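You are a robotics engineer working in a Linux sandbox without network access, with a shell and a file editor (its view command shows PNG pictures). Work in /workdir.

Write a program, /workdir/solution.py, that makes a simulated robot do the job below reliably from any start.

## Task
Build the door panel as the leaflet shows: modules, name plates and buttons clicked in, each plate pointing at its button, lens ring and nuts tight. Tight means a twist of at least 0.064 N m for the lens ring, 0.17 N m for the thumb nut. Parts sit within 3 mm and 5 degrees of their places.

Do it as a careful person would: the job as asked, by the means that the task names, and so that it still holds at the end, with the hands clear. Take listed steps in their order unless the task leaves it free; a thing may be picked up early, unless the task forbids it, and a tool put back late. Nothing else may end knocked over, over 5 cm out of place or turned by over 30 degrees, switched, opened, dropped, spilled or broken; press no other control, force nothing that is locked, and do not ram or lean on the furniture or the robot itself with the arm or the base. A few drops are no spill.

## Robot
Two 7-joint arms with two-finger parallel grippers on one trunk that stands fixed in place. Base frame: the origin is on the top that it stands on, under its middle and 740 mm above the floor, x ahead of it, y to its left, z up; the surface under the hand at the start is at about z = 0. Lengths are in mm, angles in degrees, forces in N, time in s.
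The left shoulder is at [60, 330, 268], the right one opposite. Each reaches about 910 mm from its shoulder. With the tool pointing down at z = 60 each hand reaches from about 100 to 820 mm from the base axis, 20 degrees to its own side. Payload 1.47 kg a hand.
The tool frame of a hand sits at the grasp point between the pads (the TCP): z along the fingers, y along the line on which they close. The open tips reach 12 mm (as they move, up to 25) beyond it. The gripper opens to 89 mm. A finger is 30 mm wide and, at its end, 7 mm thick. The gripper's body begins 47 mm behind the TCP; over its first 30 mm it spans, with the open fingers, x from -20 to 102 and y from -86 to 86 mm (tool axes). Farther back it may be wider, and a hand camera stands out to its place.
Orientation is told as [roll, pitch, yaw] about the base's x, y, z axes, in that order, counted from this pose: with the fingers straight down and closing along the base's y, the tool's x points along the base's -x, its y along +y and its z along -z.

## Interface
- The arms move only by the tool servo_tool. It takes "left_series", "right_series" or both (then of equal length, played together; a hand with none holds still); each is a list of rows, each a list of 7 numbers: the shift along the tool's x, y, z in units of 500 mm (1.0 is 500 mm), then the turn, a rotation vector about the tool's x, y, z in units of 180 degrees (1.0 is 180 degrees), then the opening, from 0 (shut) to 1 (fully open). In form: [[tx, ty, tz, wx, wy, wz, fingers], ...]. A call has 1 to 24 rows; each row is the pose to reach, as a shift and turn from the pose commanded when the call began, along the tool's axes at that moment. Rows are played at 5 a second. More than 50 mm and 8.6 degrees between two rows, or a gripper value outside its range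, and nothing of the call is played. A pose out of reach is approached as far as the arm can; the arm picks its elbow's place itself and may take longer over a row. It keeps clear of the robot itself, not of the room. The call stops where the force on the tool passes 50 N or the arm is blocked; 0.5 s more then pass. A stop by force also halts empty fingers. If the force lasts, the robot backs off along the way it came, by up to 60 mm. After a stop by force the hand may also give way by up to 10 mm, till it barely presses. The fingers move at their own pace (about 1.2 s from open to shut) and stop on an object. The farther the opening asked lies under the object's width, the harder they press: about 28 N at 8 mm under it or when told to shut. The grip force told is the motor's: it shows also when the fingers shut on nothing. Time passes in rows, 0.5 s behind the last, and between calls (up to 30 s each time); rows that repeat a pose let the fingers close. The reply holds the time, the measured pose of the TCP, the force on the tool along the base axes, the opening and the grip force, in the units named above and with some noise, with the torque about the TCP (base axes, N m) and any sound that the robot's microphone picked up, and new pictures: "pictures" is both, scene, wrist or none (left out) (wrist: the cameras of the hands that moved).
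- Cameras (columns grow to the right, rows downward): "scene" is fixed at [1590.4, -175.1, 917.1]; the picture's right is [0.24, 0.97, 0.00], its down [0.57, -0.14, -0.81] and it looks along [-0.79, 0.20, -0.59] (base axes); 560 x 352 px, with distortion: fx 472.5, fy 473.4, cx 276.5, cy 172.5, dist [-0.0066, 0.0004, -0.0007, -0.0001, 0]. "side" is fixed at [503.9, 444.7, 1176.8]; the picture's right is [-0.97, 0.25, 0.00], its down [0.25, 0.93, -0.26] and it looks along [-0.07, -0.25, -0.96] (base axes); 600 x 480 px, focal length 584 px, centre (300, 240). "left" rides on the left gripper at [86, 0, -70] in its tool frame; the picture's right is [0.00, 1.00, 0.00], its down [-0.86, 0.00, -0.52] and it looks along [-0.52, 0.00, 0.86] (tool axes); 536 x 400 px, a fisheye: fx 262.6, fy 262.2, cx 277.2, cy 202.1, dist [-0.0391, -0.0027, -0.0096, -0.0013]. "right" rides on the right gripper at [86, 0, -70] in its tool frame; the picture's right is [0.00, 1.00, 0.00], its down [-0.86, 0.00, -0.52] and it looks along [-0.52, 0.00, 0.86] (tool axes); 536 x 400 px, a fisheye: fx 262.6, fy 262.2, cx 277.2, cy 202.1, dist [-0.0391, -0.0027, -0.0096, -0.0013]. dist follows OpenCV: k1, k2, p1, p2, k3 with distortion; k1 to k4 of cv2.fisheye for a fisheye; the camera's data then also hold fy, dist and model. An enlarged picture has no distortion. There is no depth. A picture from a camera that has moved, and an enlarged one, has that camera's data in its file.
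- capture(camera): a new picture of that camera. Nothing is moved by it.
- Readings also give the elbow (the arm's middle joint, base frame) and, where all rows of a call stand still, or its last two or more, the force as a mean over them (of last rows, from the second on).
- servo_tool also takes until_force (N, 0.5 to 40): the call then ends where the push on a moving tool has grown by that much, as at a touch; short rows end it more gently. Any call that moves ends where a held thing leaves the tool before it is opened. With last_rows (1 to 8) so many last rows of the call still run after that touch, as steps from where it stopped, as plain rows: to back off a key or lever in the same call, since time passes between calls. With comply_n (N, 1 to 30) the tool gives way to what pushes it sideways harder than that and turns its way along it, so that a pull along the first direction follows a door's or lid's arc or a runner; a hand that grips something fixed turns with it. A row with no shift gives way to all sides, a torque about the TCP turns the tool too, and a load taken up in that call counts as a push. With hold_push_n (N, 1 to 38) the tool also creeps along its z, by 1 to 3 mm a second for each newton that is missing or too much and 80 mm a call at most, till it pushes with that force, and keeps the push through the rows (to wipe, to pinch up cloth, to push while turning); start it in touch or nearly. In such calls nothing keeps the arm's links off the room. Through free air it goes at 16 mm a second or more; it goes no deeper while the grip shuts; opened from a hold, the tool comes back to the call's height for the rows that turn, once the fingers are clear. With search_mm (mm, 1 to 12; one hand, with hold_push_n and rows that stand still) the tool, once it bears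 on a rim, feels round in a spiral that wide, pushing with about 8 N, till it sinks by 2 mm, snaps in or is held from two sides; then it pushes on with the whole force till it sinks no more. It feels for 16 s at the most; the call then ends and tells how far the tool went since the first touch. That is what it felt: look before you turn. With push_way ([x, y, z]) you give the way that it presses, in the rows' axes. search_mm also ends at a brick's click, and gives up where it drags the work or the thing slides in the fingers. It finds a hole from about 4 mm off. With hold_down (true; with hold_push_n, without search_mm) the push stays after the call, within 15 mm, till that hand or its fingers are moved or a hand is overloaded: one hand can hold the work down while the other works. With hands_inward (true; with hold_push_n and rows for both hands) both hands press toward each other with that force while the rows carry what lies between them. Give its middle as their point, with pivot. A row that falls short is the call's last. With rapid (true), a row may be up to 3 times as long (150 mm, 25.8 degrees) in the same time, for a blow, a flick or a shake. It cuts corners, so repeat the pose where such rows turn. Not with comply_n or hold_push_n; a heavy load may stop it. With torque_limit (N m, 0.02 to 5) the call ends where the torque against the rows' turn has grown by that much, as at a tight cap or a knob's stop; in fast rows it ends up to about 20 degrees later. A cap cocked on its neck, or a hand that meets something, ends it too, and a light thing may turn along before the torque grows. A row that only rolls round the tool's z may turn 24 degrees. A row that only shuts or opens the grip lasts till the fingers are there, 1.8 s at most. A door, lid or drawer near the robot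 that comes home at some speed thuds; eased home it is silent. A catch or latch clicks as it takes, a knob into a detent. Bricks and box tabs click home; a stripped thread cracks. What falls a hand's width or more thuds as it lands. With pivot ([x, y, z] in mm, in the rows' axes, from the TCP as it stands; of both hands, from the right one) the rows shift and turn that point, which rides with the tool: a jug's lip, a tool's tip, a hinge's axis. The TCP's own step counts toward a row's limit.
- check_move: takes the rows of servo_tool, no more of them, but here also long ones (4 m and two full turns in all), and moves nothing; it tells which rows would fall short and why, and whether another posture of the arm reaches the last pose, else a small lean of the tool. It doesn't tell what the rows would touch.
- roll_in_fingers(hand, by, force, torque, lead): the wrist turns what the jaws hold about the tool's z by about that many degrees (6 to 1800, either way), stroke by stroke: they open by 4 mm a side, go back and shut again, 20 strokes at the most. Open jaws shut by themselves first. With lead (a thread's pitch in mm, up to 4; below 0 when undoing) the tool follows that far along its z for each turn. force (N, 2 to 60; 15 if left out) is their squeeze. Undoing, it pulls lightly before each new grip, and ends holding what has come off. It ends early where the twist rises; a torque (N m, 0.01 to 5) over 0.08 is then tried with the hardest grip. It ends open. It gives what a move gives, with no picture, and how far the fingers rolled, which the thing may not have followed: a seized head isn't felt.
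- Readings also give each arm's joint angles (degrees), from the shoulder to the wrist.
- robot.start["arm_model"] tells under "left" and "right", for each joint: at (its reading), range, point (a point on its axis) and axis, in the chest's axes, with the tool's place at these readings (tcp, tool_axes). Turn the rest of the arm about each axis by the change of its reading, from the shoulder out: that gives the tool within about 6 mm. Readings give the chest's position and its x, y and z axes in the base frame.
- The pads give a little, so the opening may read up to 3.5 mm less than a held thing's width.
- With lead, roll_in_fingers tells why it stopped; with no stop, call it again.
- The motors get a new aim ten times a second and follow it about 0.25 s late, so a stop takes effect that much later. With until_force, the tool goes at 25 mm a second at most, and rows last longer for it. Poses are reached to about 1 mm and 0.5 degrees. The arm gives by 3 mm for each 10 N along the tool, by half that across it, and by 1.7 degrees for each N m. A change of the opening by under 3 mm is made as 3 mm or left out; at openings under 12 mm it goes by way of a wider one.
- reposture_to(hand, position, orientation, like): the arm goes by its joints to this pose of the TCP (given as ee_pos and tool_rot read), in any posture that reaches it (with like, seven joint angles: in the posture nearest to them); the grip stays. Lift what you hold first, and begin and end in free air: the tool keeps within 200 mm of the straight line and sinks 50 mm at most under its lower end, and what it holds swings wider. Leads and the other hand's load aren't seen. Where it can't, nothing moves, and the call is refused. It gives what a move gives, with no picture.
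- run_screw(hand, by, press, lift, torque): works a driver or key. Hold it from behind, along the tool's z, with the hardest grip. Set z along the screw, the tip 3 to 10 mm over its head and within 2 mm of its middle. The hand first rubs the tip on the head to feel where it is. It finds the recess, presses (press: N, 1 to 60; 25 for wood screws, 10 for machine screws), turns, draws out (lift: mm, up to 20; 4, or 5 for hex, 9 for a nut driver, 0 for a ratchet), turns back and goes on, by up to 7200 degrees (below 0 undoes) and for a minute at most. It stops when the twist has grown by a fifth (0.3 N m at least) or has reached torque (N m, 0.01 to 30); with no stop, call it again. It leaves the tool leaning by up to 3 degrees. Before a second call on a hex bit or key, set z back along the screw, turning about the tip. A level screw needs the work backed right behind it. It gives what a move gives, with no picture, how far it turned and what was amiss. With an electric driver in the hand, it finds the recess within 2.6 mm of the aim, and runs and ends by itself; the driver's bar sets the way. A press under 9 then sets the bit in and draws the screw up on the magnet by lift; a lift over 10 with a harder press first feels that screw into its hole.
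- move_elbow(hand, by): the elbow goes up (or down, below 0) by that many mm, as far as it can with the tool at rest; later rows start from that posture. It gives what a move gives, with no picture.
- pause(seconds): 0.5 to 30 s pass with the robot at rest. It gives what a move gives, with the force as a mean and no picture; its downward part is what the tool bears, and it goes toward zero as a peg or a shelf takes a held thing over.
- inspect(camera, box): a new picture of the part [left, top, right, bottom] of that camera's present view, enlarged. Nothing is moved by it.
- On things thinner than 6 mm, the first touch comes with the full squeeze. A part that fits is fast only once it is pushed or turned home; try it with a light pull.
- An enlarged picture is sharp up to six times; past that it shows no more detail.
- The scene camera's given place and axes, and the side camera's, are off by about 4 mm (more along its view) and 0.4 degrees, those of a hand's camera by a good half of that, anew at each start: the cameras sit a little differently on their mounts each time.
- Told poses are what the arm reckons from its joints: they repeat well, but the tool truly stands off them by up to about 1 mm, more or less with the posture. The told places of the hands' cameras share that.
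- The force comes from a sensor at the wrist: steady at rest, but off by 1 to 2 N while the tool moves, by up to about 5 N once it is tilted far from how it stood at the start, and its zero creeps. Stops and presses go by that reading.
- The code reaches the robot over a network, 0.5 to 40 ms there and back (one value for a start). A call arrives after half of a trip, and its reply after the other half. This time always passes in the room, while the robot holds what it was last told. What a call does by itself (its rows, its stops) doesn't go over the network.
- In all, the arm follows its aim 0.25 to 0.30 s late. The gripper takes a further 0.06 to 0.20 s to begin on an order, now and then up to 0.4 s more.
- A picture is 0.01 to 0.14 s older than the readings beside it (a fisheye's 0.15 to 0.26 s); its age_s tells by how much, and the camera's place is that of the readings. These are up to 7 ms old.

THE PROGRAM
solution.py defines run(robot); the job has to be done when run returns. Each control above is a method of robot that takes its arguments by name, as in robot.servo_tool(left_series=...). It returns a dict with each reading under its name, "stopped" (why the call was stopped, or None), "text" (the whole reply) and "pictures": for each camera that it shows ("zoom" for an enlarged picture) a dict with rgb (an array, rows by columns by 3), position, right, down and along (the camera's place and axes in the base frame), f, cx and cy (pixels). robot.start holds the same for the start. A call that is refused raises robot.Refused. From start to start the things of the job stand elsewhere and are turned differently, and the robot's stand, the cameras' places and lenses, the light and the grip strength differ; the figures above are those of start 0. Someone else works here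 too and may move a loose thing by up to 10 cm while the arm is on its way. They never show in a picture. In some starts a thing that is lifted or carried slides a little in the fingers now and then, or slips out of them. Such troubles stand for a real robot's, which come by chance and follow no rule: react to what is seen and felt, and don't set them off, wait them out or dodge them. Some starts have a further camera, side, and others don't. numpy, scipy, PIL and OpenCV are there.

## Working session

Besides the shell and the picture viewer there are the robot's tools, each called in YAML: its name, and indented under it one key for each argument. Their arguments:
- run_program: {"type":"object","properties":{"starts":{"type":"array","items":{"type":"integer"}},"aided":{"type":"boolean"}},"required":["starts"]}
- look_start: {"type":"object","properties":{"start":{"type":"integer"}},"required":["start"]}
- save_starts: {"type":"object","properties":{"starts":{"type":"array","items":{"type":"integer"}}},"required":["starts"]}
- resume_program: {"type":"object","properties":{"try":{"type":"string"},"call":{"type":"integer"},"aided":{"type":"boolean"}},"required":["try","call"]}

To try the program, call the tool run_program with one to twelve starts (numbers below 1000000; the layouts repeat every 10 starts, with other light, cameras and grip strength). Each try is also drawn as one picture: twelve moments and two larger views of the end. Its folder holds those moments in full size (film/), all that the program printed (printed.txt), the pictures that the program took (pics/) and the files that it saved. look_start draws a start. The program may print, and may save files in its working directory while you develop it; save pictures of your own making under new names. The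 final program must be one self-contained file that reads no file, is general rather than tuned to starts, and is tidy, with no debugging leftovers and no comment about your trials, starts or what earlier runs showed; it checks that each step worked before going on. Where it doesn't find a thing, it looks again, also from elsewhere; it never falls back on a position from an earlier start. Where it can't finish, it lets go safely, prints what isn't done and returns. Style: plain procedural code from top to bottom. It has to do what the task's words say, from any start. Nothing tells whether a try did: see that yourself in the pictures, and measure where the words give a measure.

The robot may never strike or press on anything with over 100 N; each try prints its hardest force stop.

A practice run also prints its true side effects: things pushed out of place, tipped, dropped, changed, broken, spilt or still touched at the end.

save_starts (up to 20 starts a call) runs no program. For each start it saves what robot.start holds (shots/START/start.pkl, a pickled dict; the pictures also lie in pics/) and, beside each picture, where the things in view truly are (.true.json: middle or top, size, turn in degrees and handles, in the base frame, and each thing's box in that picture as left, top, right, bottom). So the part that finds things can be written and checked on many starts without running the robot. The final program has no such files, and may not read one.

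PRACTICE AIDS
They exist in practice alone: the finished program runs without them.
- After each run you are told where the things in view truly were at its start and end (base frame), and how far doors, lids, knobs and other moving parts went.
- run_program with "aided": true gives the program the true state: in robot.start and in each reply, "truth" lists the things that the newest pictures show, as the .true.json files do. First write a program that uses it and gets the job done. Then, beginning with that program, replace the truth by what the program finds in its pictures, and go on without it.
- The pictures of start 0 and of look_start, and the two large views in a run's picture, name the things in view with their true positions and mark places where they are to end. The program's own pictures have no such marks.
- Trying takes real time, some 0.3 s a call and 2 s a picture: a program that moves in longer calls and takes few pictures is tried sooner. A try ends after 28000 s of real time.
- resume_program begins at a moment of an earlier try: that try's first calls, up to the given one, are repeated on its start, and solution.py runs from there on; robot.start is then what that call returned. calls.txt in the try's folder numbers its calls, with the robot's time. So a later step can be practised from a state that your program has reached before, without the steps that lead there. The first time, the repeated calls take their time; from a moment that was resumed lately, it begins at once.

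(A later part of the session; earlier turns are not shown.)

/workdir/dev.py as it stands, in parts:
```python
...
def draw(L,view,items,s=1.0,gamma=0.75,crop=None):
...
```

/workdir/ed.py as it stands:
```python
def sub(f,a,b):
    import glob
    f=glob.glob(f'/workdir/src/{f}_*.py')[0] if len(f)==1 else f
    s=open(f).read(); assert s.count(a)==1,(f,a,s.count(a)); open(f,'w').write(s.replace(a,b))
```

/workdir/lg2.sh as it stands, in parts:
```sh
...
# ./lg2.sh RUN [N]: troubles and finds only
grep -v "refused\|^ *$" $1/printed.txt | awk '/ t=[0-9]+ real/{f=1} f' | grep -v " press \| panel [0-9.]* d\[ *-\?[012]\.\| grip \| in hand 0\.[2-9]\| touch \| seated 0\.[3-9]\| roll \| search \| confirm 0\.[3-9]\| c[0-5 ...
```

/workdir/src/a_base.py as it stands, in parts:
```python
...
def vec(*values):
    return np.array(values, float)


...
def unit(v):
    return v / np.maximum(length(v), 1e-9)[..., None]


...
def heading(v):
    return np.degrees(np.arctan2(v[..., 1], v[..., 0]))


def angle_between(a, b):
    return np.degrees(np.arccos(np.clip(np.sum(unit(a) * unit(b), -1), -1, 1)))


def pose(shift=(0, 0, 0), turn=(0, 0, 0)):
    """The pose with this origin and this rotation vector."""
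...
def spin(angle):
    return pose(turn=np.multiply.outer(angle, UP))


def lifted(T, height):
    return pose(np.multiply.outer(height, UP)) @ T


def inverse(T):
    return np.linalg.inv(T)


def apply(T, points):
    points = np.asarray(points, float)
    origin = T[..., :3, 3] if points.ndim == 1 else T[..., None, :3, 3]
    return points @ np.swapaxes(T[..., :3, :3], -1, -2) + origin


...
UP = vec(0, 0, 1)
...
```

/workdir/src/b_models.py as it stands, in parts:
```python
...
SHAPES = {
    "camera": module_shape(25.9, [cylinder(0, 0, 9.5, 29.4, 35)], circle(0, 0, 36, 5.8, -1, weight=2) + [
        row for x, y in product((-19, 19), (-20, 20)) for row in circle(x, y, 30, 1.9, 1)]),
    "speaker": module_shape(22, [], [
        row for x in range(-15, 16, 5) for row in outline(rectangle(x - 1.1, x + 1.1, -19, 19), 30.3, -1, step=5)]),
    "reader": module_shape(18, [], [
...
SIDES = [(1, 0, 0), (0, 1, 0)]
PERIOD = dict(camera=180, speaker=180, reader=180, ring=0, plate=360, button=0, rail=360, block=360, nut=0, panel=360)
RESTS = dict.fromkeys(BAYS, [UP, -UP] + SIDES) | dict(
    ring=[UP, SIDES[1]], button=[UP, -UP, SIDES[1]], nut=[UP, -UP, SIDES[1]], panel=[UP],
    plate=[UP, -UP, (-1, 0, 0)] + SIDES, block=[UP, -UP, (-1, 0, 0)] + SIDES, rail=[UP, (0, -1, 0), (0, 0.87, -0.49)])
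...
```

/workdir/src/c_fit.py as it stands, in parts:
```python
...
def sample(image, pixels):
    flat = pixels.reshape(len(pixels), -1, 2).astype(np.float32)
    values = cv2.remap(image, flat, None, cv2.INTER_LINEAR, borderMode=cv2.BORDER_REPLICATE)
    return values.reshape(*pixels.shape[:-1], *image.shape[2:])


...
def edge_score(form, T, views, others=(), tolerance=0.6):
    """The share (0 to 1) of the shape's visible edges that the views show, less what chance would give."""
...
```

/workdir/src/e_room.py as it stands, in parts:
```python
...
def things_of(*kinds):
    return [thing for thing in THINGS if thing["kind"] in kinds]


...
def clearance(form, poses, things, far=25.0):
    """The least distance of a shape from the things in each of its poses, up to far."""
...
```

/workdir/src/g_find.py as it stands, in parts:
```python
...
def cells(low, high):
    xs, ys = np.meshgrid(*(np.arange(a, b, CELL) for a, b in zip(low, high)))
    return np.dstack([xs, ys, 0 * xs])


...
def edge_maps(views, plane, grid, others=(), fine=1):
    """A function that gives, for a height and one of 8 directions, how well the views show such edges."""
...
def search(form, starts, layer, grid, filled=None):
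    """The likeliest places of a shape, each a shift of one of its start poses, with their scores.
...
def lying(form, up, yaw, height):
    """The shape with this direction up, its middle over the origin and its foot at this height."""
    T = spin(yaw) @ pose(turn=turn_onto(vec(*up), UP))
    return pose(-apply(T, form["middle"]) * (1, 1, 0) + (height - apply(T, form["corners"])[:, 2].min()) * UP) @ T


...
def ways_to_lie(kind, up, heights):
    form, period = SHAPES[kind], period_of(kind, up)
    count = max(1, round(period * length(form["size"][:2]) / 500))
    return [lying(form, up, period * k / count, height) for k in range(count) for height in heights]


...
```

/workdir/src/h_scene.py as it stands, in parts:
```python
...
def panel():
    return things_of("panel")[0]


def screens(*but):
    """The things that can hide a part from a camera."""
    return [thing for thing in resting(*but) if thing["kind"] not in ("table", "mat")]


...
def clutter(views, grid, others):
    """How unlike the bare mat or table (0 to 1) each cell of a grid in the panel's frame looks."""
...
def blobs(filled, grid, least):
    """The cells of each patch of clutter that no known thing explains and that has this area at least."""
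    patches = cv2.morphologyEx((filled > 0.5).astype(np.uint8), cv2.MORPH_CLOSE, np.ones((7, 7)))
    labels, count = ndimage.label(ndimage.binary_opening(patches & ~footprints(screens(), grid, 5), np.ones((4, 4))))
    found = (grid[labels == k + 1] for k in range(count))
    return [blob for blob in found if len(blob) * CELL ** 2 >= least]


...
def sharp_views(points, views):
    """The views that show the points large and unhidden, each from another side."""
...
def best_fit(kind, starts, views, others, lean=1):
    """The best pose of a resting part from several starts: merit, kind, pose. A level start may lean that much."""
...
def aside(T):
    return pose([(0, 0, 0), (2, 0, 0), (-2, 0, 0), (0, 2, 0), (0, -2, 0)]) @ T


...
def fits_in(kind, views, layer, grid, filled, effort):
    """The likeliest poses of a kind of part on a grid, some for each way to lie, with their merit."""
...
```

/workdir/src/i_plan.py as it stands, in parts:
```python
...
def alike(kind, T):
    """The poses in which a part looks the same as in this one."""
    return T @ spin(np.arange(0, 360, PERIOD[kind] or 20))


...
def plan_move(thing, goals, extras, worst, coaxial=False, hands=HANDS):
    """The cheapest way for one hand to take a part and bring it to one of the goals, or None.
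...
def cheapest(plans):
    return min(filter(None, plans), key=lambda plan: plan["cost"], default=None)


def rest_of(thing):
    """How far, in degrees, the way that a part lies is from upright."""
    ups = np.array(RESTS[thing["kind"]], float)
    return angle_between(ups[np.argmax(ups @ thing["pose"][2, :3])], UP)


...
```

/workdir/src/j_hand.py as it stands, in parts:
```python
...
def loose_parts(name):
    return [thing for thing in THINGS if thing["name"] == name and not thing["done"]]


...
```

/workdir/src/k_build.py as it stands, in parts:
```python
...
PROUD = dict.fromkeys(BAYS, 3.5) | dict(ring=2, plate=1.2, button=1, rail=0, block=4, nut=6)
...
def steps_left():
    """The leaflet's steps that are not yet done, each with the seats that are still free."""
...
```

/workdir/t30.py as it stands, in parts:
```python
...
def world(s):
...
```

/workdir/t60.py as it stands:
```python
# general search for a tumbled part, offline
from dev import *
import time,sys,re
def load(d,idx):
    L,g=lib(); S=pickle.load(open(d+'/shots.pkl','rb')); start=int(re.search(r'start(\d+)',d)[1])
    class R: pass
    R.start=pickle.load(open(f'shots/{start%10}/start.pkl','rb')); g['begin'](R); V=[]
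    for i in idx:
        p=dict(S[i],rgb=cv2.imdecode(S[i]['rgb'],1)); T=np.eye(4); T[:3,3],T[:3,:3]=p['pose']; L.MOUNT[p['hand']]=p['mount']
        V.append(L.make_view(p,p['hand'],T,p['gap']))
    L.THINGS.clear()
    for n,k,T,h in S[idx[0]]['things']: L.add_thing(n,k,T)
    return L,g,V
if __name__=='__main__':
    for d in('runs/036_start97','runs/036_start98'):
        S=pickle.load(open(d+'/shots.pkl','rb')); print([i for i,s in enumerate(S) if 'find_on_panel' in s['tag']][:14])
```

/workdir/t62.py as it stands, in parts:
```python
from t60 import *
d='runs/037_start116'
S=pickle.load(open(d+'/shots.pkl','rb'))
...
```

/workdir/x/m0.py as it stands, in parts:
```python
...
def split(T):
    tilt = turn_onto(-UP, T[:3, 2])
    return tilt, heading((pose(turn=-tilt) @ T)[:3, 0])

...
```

View /workdir/v/a.png

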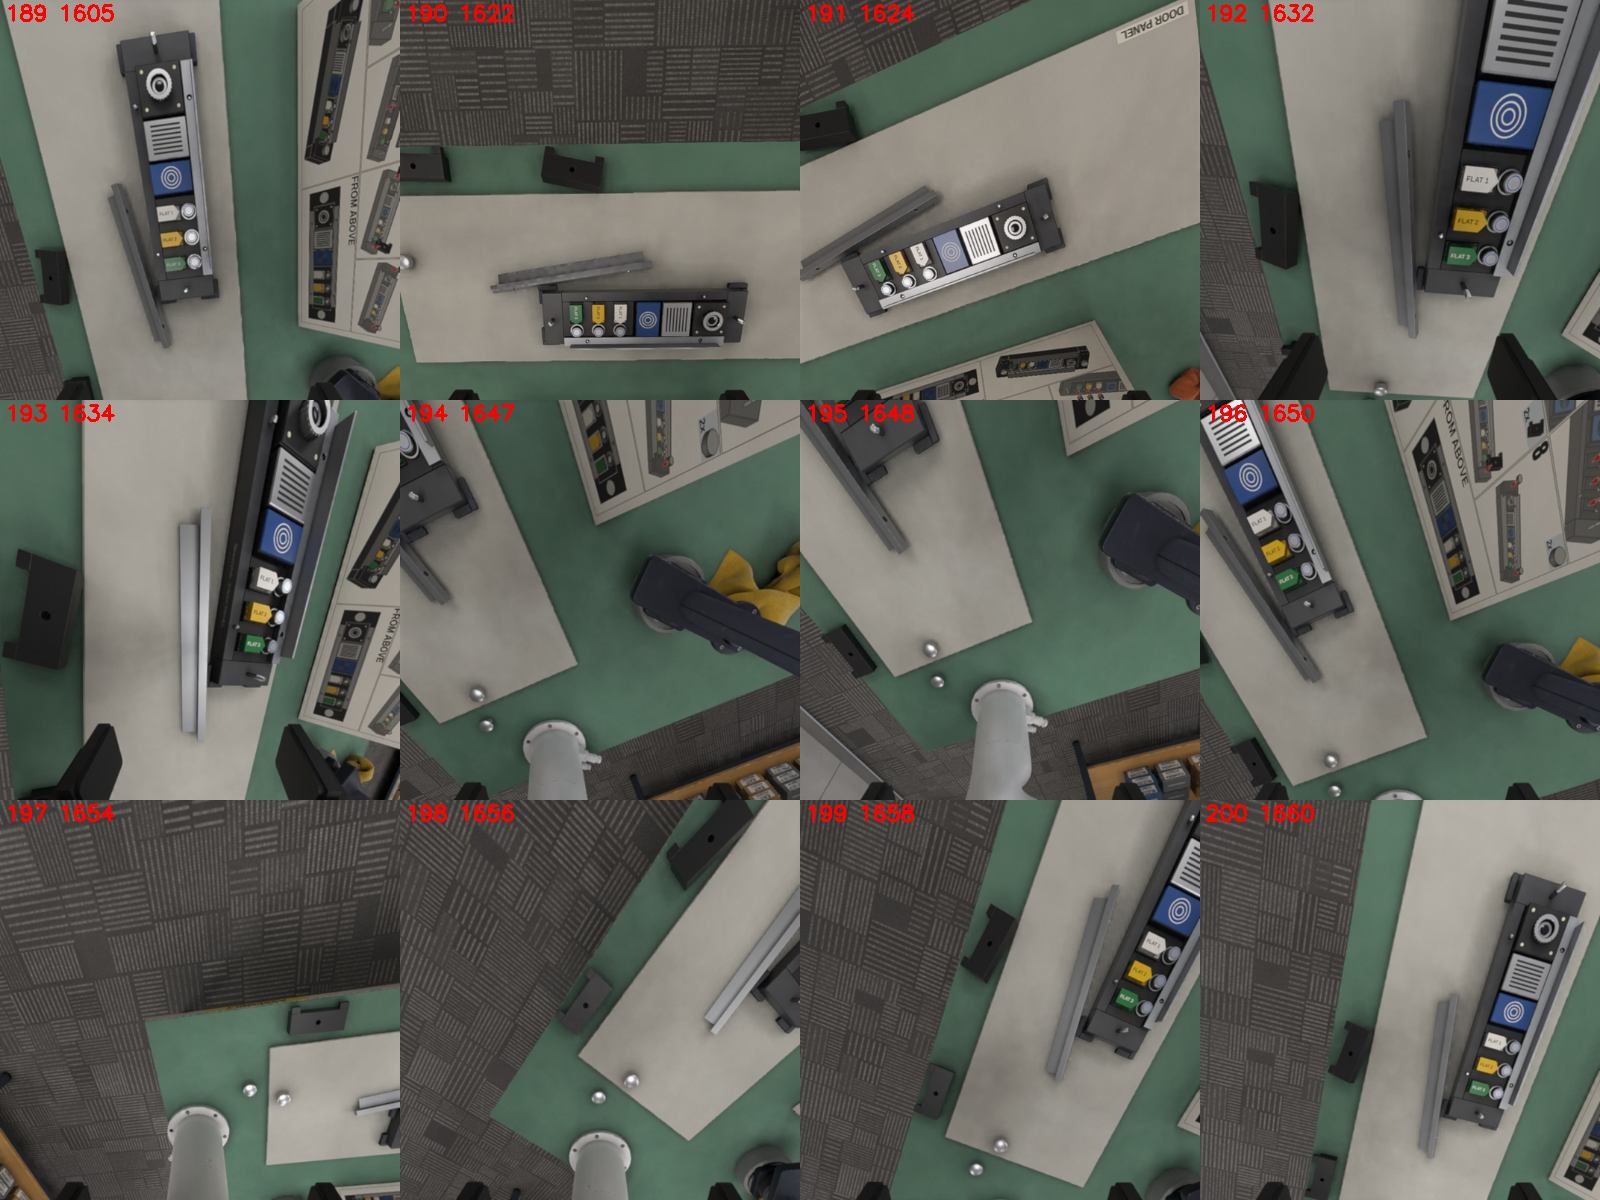

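```bash
cd /workdir; cat > t63.py <<'E'
from t60 import *
np.set_printoptions(suppress=True,linewidth=200)
d='runs/037_start116'
L,g,V=load(d,[192,193,189,190,191])
sharp,wide=V[:2],V[2:]
P=L.panel()['pose']
grid=L.cells((-250,-245),(330,250))
filled=L.clutter(wide,grid,L.screens()); B=L.blobs(filled,grid,700); print([(len(b),b.min(0),b.max(0)) for b in B])
cv2.imwrite('v/b.png',(filled*255).astype(np.uint8))
blob=B[0]; points=L.apply(P,blob[::len(blob)//30+1]+8*L.UP); print(len(L.sharp_views(points,sharp)))
window=L.cells(blob.min(0)[:2]-20,blob.max(0)[:2]+20)
layer=L.edge_maps(sharp,P,window,L.screens(),fine=3); inside=L.sample(filled.astype(np.float32),(window-grid[0,0])[...,:2]/L.CELL)
form=L.SHAPES['rail']
for up in L.RESTS['rail']:
    pk=L.search(form,L.ways_to_lie('rail',up,(-8,0)),layer,window,inside)[:30]
    T=P@np.array([T for T,_ in pk]).reshape(-1,4,4); c=L.clearance(form,T,L.screens())
    print(up,[(round(s,2),L.apply(t,form['middle']).round().tolist(),round(L.heading(t[:3,0])),round(cc,1)) for (_,s),t,cc in zip(pk[:5],T,c)])
for eff in(1,2):
  F=sorted(L.fits_in('rail',sharp,layer,window,inside,eff),key=lambda o:-o[0])
  for m,_,T in F[:5]: print(eff,round(m,2),L.apply(T,form['middle']).round(1),L.heading(T[:3,0]).round(),T[2,:3].round(2))
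R=[]
for yaw in(-37,143):
  for r in(111,-111):
    T=L.pose((394,63,20))@L.spin(yaw)@L.pose(turn=(r,0,0))@L.pose(-form['middle'])
    m,_,T=L.best_fit('rail',L.aside(T),sharp,L.screens(),8); R.append((m,T)); print(yaw,r,round(m,2),L.edge_score(form,T,sharp,L.screens()),L.apply(T,form['middle']).round(1),T[2,:3].round(2),L.clearance(form,T[None],L.screens()))
T=max(R,key=lambda r:r[0])[1]
cv2.imwrite('v/a.png',np.hstack([cv2.resize(draw(L,v,[(form,T)],1.5),(750,750)) for v in sharp]))
E
python3 t63.py
```

```text
[(4324, array([-17.5, -99.5,   0. ]), array([248. , -39.5,   0. ]))]
2
[0. 0. 1.] [(np.float64(0.22), [396.0, 56.0, 15.0], -40, np.float64(6.7)), (np.float64(0.22), [395.0, 57.0, 15.0], -40, np.float64(6.9)), (np.float64(0.21), [392.0, 56.0, 15.0], -42, np.float64(6.0)), (np.float64(0.2), [391.0, 53.0, 23.0], -36, np.float64(-2.1)), (np.float64(0.19), [388.0, 70.0, 23.0], -32, np.float64(5.8))]
(0, -1, 0) [(np.float64(0.28), [393.0, 64.0, 15.0], -38, np.float64(0.4)), (np.float64(0.27), [387.0, 67.0, 15.0], -38, np.float64(0.0)), (np.float64(0.26), [387.0, 56.0, 15.0], 133, np.float64(-0.8)), (np.float64(0.25), [395.0, 57.0, 7.0], -38, np.float64(-3.3)), (np.float64(0.24), [398.0, 69.0, 15.0], 141, np.float64(8.8))]
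(0, 0.87, -0.49) [(np.float64(0.3), [395.0, 62.0, 12.0], 143, np.float64(-0.8)), (np.float64(0.29), [391.0, 57.0, 12.0], 141, np.float64(-5.2)), (np.float64(0.28), [386.0, 64.0, 12.0], 143, np.float64(-3.9)), (np.float64(0.28), [393.0, 64.0, 12.0], 143, np.float64(-0.8)), (np.float64(0.26), [390.0, 65.0, 12.0], 141, np.float64(-0.7))]
1 0.21 [394.4  61.5  12.2] 144.0 [-0.02  0.88 -0.48]
1 0.18 [387.   65.9  15.5] -37.0 [-0. -1. -0.]
1 0.15 [393.7  63.2  15.8] -38.0 [-0. -1.  0.]
1 0.15 [391.6  63.1  11.6] 144.0 [-0.02  0.88 -0.48]
1 0.12 [393.1  60.4  11.9] -37.0 [ 0.    0.85 -0.53]
2 0.21 [394.4  61.5  12.2] 144.0 [-0.02  0.88 -0.48]
2 0.19 [388.6  63.8  12.5] 142.0 [ 0.    0.86 -0.5 ]
2 0.18 [387.   66.   15.4] -37.0 [-0.   -1.   -0.02]
2 0.16 [393.4  62.5  16.1] -37.0 [-0.01 -1.   -0.  ]
2 0.15 [402.3  52.5  11.3] -37.0 [-0.    0.88 -0.48]
-37 111 0.16 0.17376005151217522 [392.8  62.8  19.8] [-0.    0.95 -0.32] [-1.7604986]
-37 -111 0.34 0.3706807166107196 [393.8  63.1  19.7] [-0.   -0.92 -0.4 ] [-0.75275496]
143 111 0.32 0.3426821578949895 [394.   62.6  19.2] [-0.01  0.93 -0.36] [-1.21552941]
143 -111 0.14 0.14689047131550795 [393.2  63.5  19.8] [-0.   -0.91 -0.41] [2.85450152]
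```

View /workdir/v/a.png

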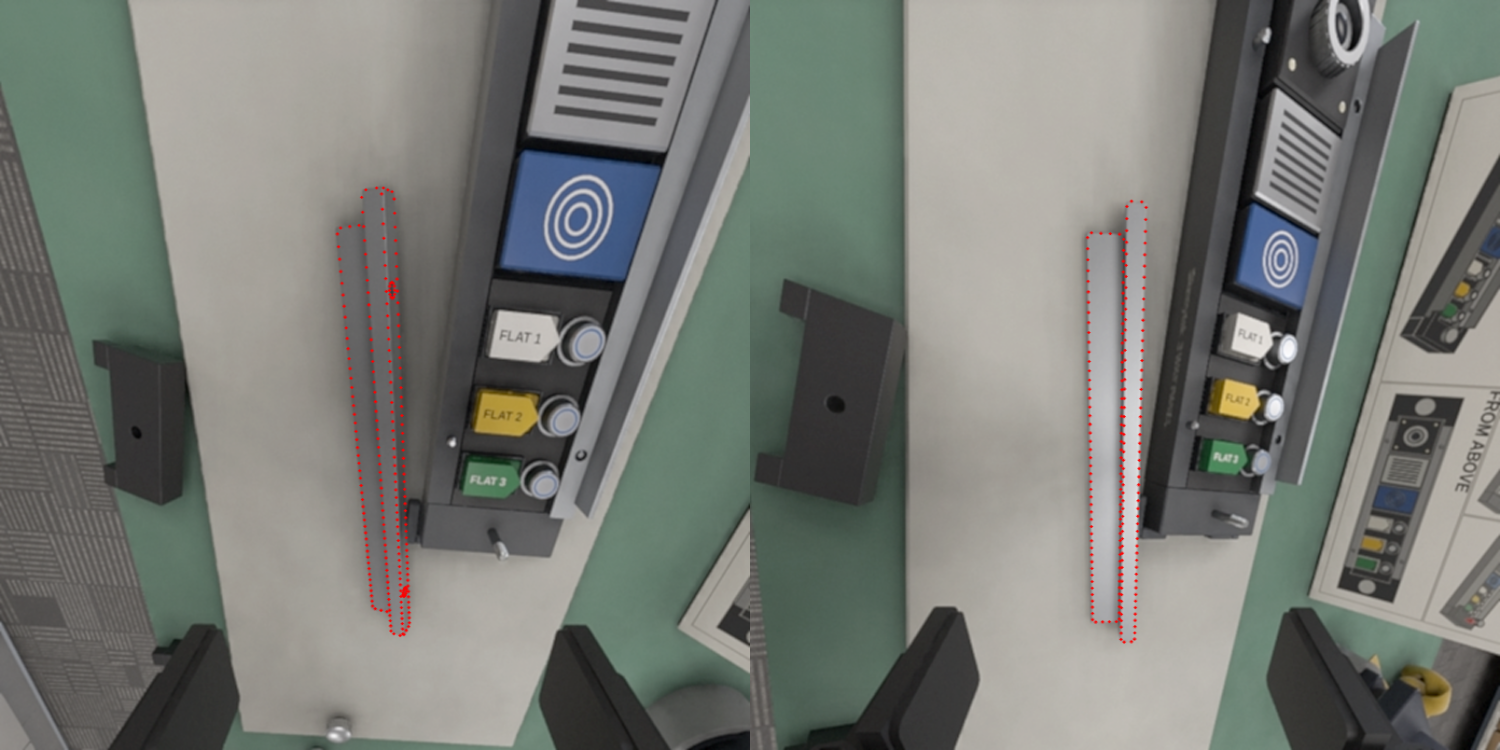

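```bash
cd /workdir; for d in runs/02[5-9]_* runs/03*; do n=$(grep -c "slipped out" $d/printed.txt); if [ $n -gt 0 ]; then echo "== $d"; grep -v "refused\|^ *$\|reposture" $d/printed.txt | grep -B2 -A2 "slipped out" | sed -E 's/ +/ /g; s/ real=[0-9]+//; s/ tip\[[^]]*\]//; s/ A\[.*//' | cut -c1-110; fi; done | head -150
```

```text
== runs/029_start73
 999 confirm 0.57 d[ 0.2 -0.4 0. ] r[0.1 0. 0. ] 
 1004 grip -0.30 d[0. 0.1 0.2] r[ 0. 0.1 -0.1] 
block: the block slipped out of the fingers
 1021 block 0.56 d[250.4 415.3 0. ] r[-0. -0. 42.7] 
block t=1021 left c0.6 w32
--
 1299 confirm 0.53 d[-1. -0.3 -0.3] r[ 0. 0. -0.] 
 1304 grip -0.10 d[ 0.2 -0.5 -0.3] r[-0.5 -0.3 -0.2] 
nut: the nut slipped out of the fingers
 1331 nut 0.46 d[138. 317.6 16. ] r[ -68.9 -166.3 0. ] 
nut: no hand can take the nut
== runs/030_start77
 815 confirm 0.51 d[0.3 0.4 0. ] r[ 0. -0. 0.2] 
 820 grip -0.20 d[-0.2 0. 0.5] r[ 0. 0.1 -0.1] 
rail: the rail slipped out of the fingers
 847 rail 0.41 d[494.5 68.9 8. ] r[ -0. 0. 134.8] 
rail t=847 left c0.4 w3
== runs/030_start79
 489 confirm 0.76 d[-0.5 -1.4 0. ] r[ 0. -0. 0.1] 
 496 grip 0.00 d[ 0.3 -0. 0.6] r[ 0.1 0.2 -0. ] 
reader: the reader slipped out of the fingers
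 508 reader 0.74 d[ 655.1 -193.1 8. ] r[-0. 0. 51.3] 
reader t=508 right c4.1 w54
--
 1023 confirm 0.65 d[ 0.3 -0.8 -0.2] r[-0. -0. 0.1] 
 1028 grip -0.40 d[ 0.4 -0.3 -0.2] r[ 0.2 -0.1 -0.1] 
block: the block slipped out of the fingers
 1041 block 0.55 d[378.9 255.4 6.5] r[ 5.7 9.3 163.3] 
block t=1041 left c2.1 w32
 1048 confirm 0.58 d[ 0.3 -0.7 -0.2] r[-0. -0. -0.1] 
 1053 grip -0.40 d[-0. -0.2 0.2] r[-0.3 0.3 0. ] 
block: the block slipped out of the fingers
 1086 block 0.44 d[498.6 90. 9.6] r[-1.7 1.7 56.5] 
block t=1086 right c1.2 w32
== runs/031_start76
 565 confirm 0.52 d[0.9 0.5 0. ] r[ 0. -0. -0.2] 
 569 grip -0.10 d[ 0.2 -0.2 -0.1] r[-0.2 -0.1 -0. ] 
white plate: the white plate slipped out of the fingers
 594 white plate 0.55 d[171.3 137.8 8. ] r[ -0. -0. -64.2] 
white plate t=594 right c3.4 w18
== runs/032_start5
 80 grip -6.70 d[ 0.2 1.3 -1.4] r[-0.4 0.3 0.1] 
 80 ridge 51.30 d[ 0. -0.5 2.6] r[0. 0. 0.] 
Giving up: the leaflet slipped out of the fingers. Not in place: camera, speaker, reader, ring, white plate, y
end 94.6 real 83 done 0
== runs/032_start8
 80 grip -5.20 d[-0.1 0.5 -1.7] r[-0.1 0.2 -0.2] 
 80 ridge 52.80 d[ 0. -1.2 2.3] r[0. 0. 0.] 
Giving up: the leaflet slipped out of the fingers. Not in place: camera, speaker, reader, ring, white plate, y
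end 93.6 real 85 done 0
== runs/035_start83
 389 confirm 0.63 d[ 0.4 0.2 -0.4] r[ 0. -0. -0.2] 
 394 grip 0.00 d[ 0.3 -0.1 -0.7] r[-0.1 -0. -0.1] 
speaker: the speaker slipped out of the fingers
 408 speaker 0.75 d[ 584.6 -257. 8. ] r[ -0. 0. 164.1] 
speaker t=408 right c1.1 w54
--
 755 confirm 0.51 d[0.1 0.4 0. ] r[ 0. 0. -0.1] 
 760 grip 0.10 d[ 0.2 0.4 -0. ] r[0. 0. 0.] 
green plate: the green plate slipped out of the fingers
 799 green plate 0.51 d[249.4 100.2 8. ] r[ -0. 0. 134.8] 
green plate t=799 left c4.0 w18
== runs/036_start97
 242 confirm 0.69 d[ 0.8 0.1 -0. ] r[ 0. -0.1 0. ] 
 249 grip 0.00 d[-0.1 -0. -0.5] r[ 0. 0.4 -0.5] 
camera: the camera slipped out of the fingers
 261 camera 0.67 d[ 581.8 -192.5 8. ] r[ -0. -0. -44.9] 
camera t=261 right c2.5 w54
== runs/036_start98
 1161 confirm 0.51 d[-0.2 0.1 0. ] r[ 0. -0. -0.1] 
 1166 grip -0.40 d[-0.5 0.5 -0.5] r[ 0. 0.1 -0.1] 
block: the block slipped out of the fingers
 1174 panel 0.27 d[ 0.2 -1.4 -0.2] r[ 0. 0. -0.] 
 1174 seated 0.08 d[-0.1 0. 7.4] r[-0.2 -0.1 -0.2] 
== runs/037_start110
 381 confirm 0.73 d[ 1.1 -0.3 0. ] r[ 0. -0. 0.] 
 386 grip 0.00 d[ 0.2 -0. 0.3] r[-0.3 0.1 0. ] 
reader: the reader slipped out of the fingers
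 404 reader 0.51 d[ 602.7 -116.7 26. ] r[-38.8 -83.8 -38.8] 
reader t=404 left c9.6 w54
--
 1316 confirm 0.49 d[ 1.8 -0.3 -0. ] r[-0. 0. -0.1] 
 1321 grip -0.20 d[ 0.1 -0. -0.4] r[ 0.3 -0. -0.4] 
nut: the nut slipped out of the fingers
 1347 nut 0.45 d[183.2 294.5 24. ] r[ 68.8 166.3 -0. ] 
nut t=1347 right c1.1 w23
--
 2172 confirm 0.50 d[-0.3 -0.5 -0. ] r[-0. -0. 0.] 
 2177 grip 0.20 d[ 0.3 0.3 -0.1] r[-0.2 -0.1 -0. ] 
nut: the nut slipped out of the fingers
 2212 nut 0.38 d[507.6 79.5 24. ] r[ -69. -166.2 0. ] 
nut t=2212 right c20.7 w23
== runs/037_start112
 540 confirm 0.71 d[-0. 0.2 0. ] r[ 0. -0. -0.] 
 546 grip 0.10 d[ 0.2 -0.4 -0.9] r[ 0. -0.1 -0.2] 
ring: the ring slipped out of the fingers
 566 ring 0.68 d[ 648.9 -157.1 8. ] r[ -0. 0. 135.3] 
ring t=566 right c1.0 w29
--
 1088 confirm 0.39 d[ 0.5 -0.2 -0. ] r[ 0. -0. -0.] 
 1093 grip 0.10 d[-0.2 -0.2 -0.5] r[-0. 0.2 -0.4] 
button: the button slipped out of the fingers
 1122 button 0.43 d[364.9 222.3 23. ] r[ 68.9 166.3 -0. ] 
button t=1122 right c13.5 w16
--
 1306 confirm 0.52 d[ 0.1 -0.1 0. ] r[ 0. -0. 0.] 
 1311 grip -0.50 d[ 0.1 0.1 -0.7] r[-0.1 0. -0.2] 
button: the button slipped out of the fingers
 1343 button 0.41 d[362.8 222.1 23. ] r[ 68.9 166.3 -0. ] 
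button t=1343 right c15.6 w16
== runs/037_start113
 693 confirm 0.58 d[ 0.6 -0.7 0. ] r[-0. 0. -0.] 
 700 grip -0.10 d[0. 0.1 0.1] r[-0.1 0.4 0.1] 
white plate: the white plate slipped out of the fingers
 724 white plate 0.46 d[466.9 -46.1 17. ] r[-105.3 -36.4 -105.3] 
white plate: no hand can take the white plate
== runs/037_start114
 1366 confirm 0.65 d[ 1.1 -1.1 0. ] r[-0.1 0. -0.1] 
 1371 grip -0.50 d[-0.2 -0.4 0.4] r[-0.1 -0.4 -0.4] 
block: the block slipped out of the fingers
 1392 block 0.72 d[306.3 270.3 7.7] r[ -0.1 0.4 -80.2] 
block t=1392 left c1.0 w32
== runs/037_start117
 399 confirm 0.70 d[-0.6 1.5 -0. ] r[ 0. -0. -0.4] 
 405 grip 0.10 d[ 0.3 -0.3 0.1] r[-0.2 0.2 -0. ] 
reader: the reader slipped out of the fingers
 429 reader 0.61 d[697.7 -54.2 24.4] r[-80.1 60.9 80.7] 
reader t=429 left c5.7 w54
```

```bash
cd /workdir; cat ed.py; python3 - <<'E'
from ed import sub
sub('b','''    ring=[UP, SIDES[1]], button=[UP, -UP, SIDES[1]], nut=[UP, -UP, SIDES[1]], panel=[UP],''','''    ring=[UP, SIDES[0]], button=[UP, -UP, SIDES[0]], nut=[UP, -UP, SIDES[0]], panel=[UP],''')
sub('i','''    block=[((-16, 16, -28, 28, 0, 20), 0, 7, 0), ((-25, 16, -42, 42, 0, 20), 1, 7, 4)],
    rail=[((-70, 70, 4, 7, 11, 30), 1, 12, 0), ((-70, 70, -7, 7, 0, 10.2), 2, 8, 0)],
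    ring=[((-1, 1, -14.5, 14.5, 0, 11), 1, 8, 0)], button=[((-1, 1, -8, 8, 0.5, 15), 1, 7, 0)],
    nut=[((-1, 1, -11.5, 11.5, 4.8, 14.9), 1, 9, 0)])''','''    block=[((-16, 16, -28, 28, 0, 20), 0, 7, 0), ((-25, 16, -42, 42, 0, 20), 1, 7, 4), ((-16, 16, -28, 28, 0, 20), 2, 7, 1)],
    rail=[((-70, 70, 4, 7, 11, 30), 1, 12, 0), ((-70, 70, -7, 7, 0, 10.2), 2, 8, 0)],
    ring=[((-1, 1, -14.5, 14.5, 0, 11), 1, 8, 0), ((-10, 10, -10, 10, 0, 11), 2, 7, 1)],
    button=[((-1, 1, -8, 8, 0.5, 15), 1, 7, 0), ((-5, 5, -5, 5, 0.5, 16), 2, 9, 1)],
    nut=[((-1, 1, -11.5, 11.5, 4.8, 14.9), 1, 9, 0), ((-4, 4, -4, 4, 0, 16), 2, 8, 2)])''')
sub('i','''        if side < 0 and not PERIOD[kind]:
            continue
''','''        if not PERIOD[kind] and (side < 0 if axis < 2 else angle > 0):
            continue
''')
sub('i','''    """The poses in which a part looks the same as in this one."""
    return T @ spin(np.arange(0, 360, PERIOD[kind] or 20))''','''    """The poses in which a part looks the same as in this one; a round part has its y level in the first."""
    return T @ spin(np.arange(0, 360, PERIOD[kind]) if PERIOD[kind] else np.arange(0, 360, 18) + heading(T[2]))''')
sub('i','''    ups = np.array(RESTS[thing["kind"]], float)
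    return angle_between(ups[np.argmax(ups @ thing["pose"][2, :3])], UP)''','''    tilts = angle_between(np.array(RESTS[thing["kind"]], float), UP)
    return tilts[np.argmin(np.abs(tilts - angle_between(thing["pose"][:3, 2], UP)))]''')
E
cat > t64.py <<'E'
# Monte-Carlo of the recovery planning: t64.py LAYOUT SEED COUNT [MODE]
from t30 import *
def setup(s,rng,step):
    L,g=world(s); g['note']=lambda *a:0; P=L.panel()['pose']
    if s%10 in(5,8): L.things_of('leaflet')[0]['pose']=pickle.load(open(f'aside{s%10}.pkl','rb'))
    for _ in range(step):
        name,seats=L.steps_left()[0]; t=L.loose_parts(name)[0]; t.update(done=True,seat=seats[0],pose=P@seats[0])
    return L,g
def drop(L,t,rng,mode):
    form,P=t['form'],L.panel()['pose']; others=L.screens(t)
    for _ in range(500):
        up=L.RESTS[t['kind']][rng.integers(len(L.RESTS[t['kind']]))]; yaw=rng.uniform(0,360) if rng.random()<.6 and t['kind']!='rail' else 90*rng.integers(4)+rng.normal()*5
        xy=L.vec(rng.uniform(-260,260),rng.uniform(-160,80),0); T=P@L.pose(xy)@L.lying(form,up,yaw,0)
        if mode=='top':
            if abs(xy[0])>150 or abs(xy[1])>30: continue
            T=L.lifted(T,90); way=-L.UP
        else:
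            if L.clearance(form,T[None],others)[0]<1: continue
            if mode=='free': return T
            way=L.unit(L.apply(P,(np.clip(xy[0],-150,150),0,0))-L.apply(P,xy))
        for _ in range(200):
            c=L.clearance(form,T[None],others)[0]
            if c<.5: return T
            T=L.pose(way*max(c/2,.3))@T
def recover(L,name,seats):
    kind=name.split()[-1]; log=[]; seats=np.concatenate([L.alike(kind,seat) for seat in seats]); goals=L.lifted(L.panel()['pose']@seats,min(L.PROUD[kind],4))
    t=[t for t in L.loose_parts(name) if t.get('mark')][0]
    for worst in(7,11,14,14,7,11,14,14):
        p=L.plan_move(t,goals,0,worst,kind in L.THREADS)
        if p: return True,log+[f"ok{p['cost']:.0f}"]
        if kind=='rail' and L.rest_of(t)>45:
            meet=L.pose((400,0,220))@L.spin([[180],[0]])@L.pose(turn=(-45,0,0)); p=L.cheapest(L.plan_move(t,G,0,18,hands=[h]) for h,G in zip(L.HANDS,meet))
            if p: return True,log+['handover']
        p=next(filter(None,map(L.plan_set_down,[t]+L.neighbours(t))),None)
        if p:
            o=p['thing']; r=L.rest_of(o); o['pose']=L.lifted(p['goal'],-min(L.clearance(o['form'],p['goal'][None],[x])[0] for x in L.things_of('table','mat')))
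            log.append(f"{'set' if o is t else 'move-'+o['kind']}{r:.0f}>{L.rest_of(o):.0f}(c{p['cost']:.0f}w{p['width']})"); continue
        p=L.plan_sweep(t)
        if not p: return False,log+['STUCK']
        log.append('drag' if p[3] else 'push'); t['pose']=L.pose((p[2]-p[1])[:3,3])@t['pose']
    return False,log+['LOOP']
if __name__=='__main__':
    s,seed,n=map(int,sys.argv[1:4]); mode=sys.argv[4] if len(sys.argv)>4 else 'wall'
    for k in range(seed,seed+n):
        rng=np.random.default_rng(k); step=int(rng.choice([0,2,3,4,6,7,9,10,11,12,13,14,15])); L,g=setup(s,rng,step); name,seats=L.steps_left()[0]
        t=L.loose_parts(name)[0]; t['mark']=1; t['pose']=drop(L,t,rng,mode); D=L.inverse(L.panel()['pose'])@t['pose']; t0=time.time()
        ok,log=recover(L,name,seats)
        print('  ' if ok else '!!',s,k,mode,name,L.apply(D,t['form']['middle']).round(),'up',D[2,:3].round(1),' '.join(log),f'{time.time()-t0:.0f}s',flush=True)
E
nproc
```

```text
def sub(f,a,b):
    import glob
    f=glob.glob(f'/workdir/src/{f}_*.py')[0] if len(f)==1 else f
    s=open(f).read(); assert s.count(a)==1,(f,a,s.count(a)); open(f,'w').write(s.replace(a,b))
2
```

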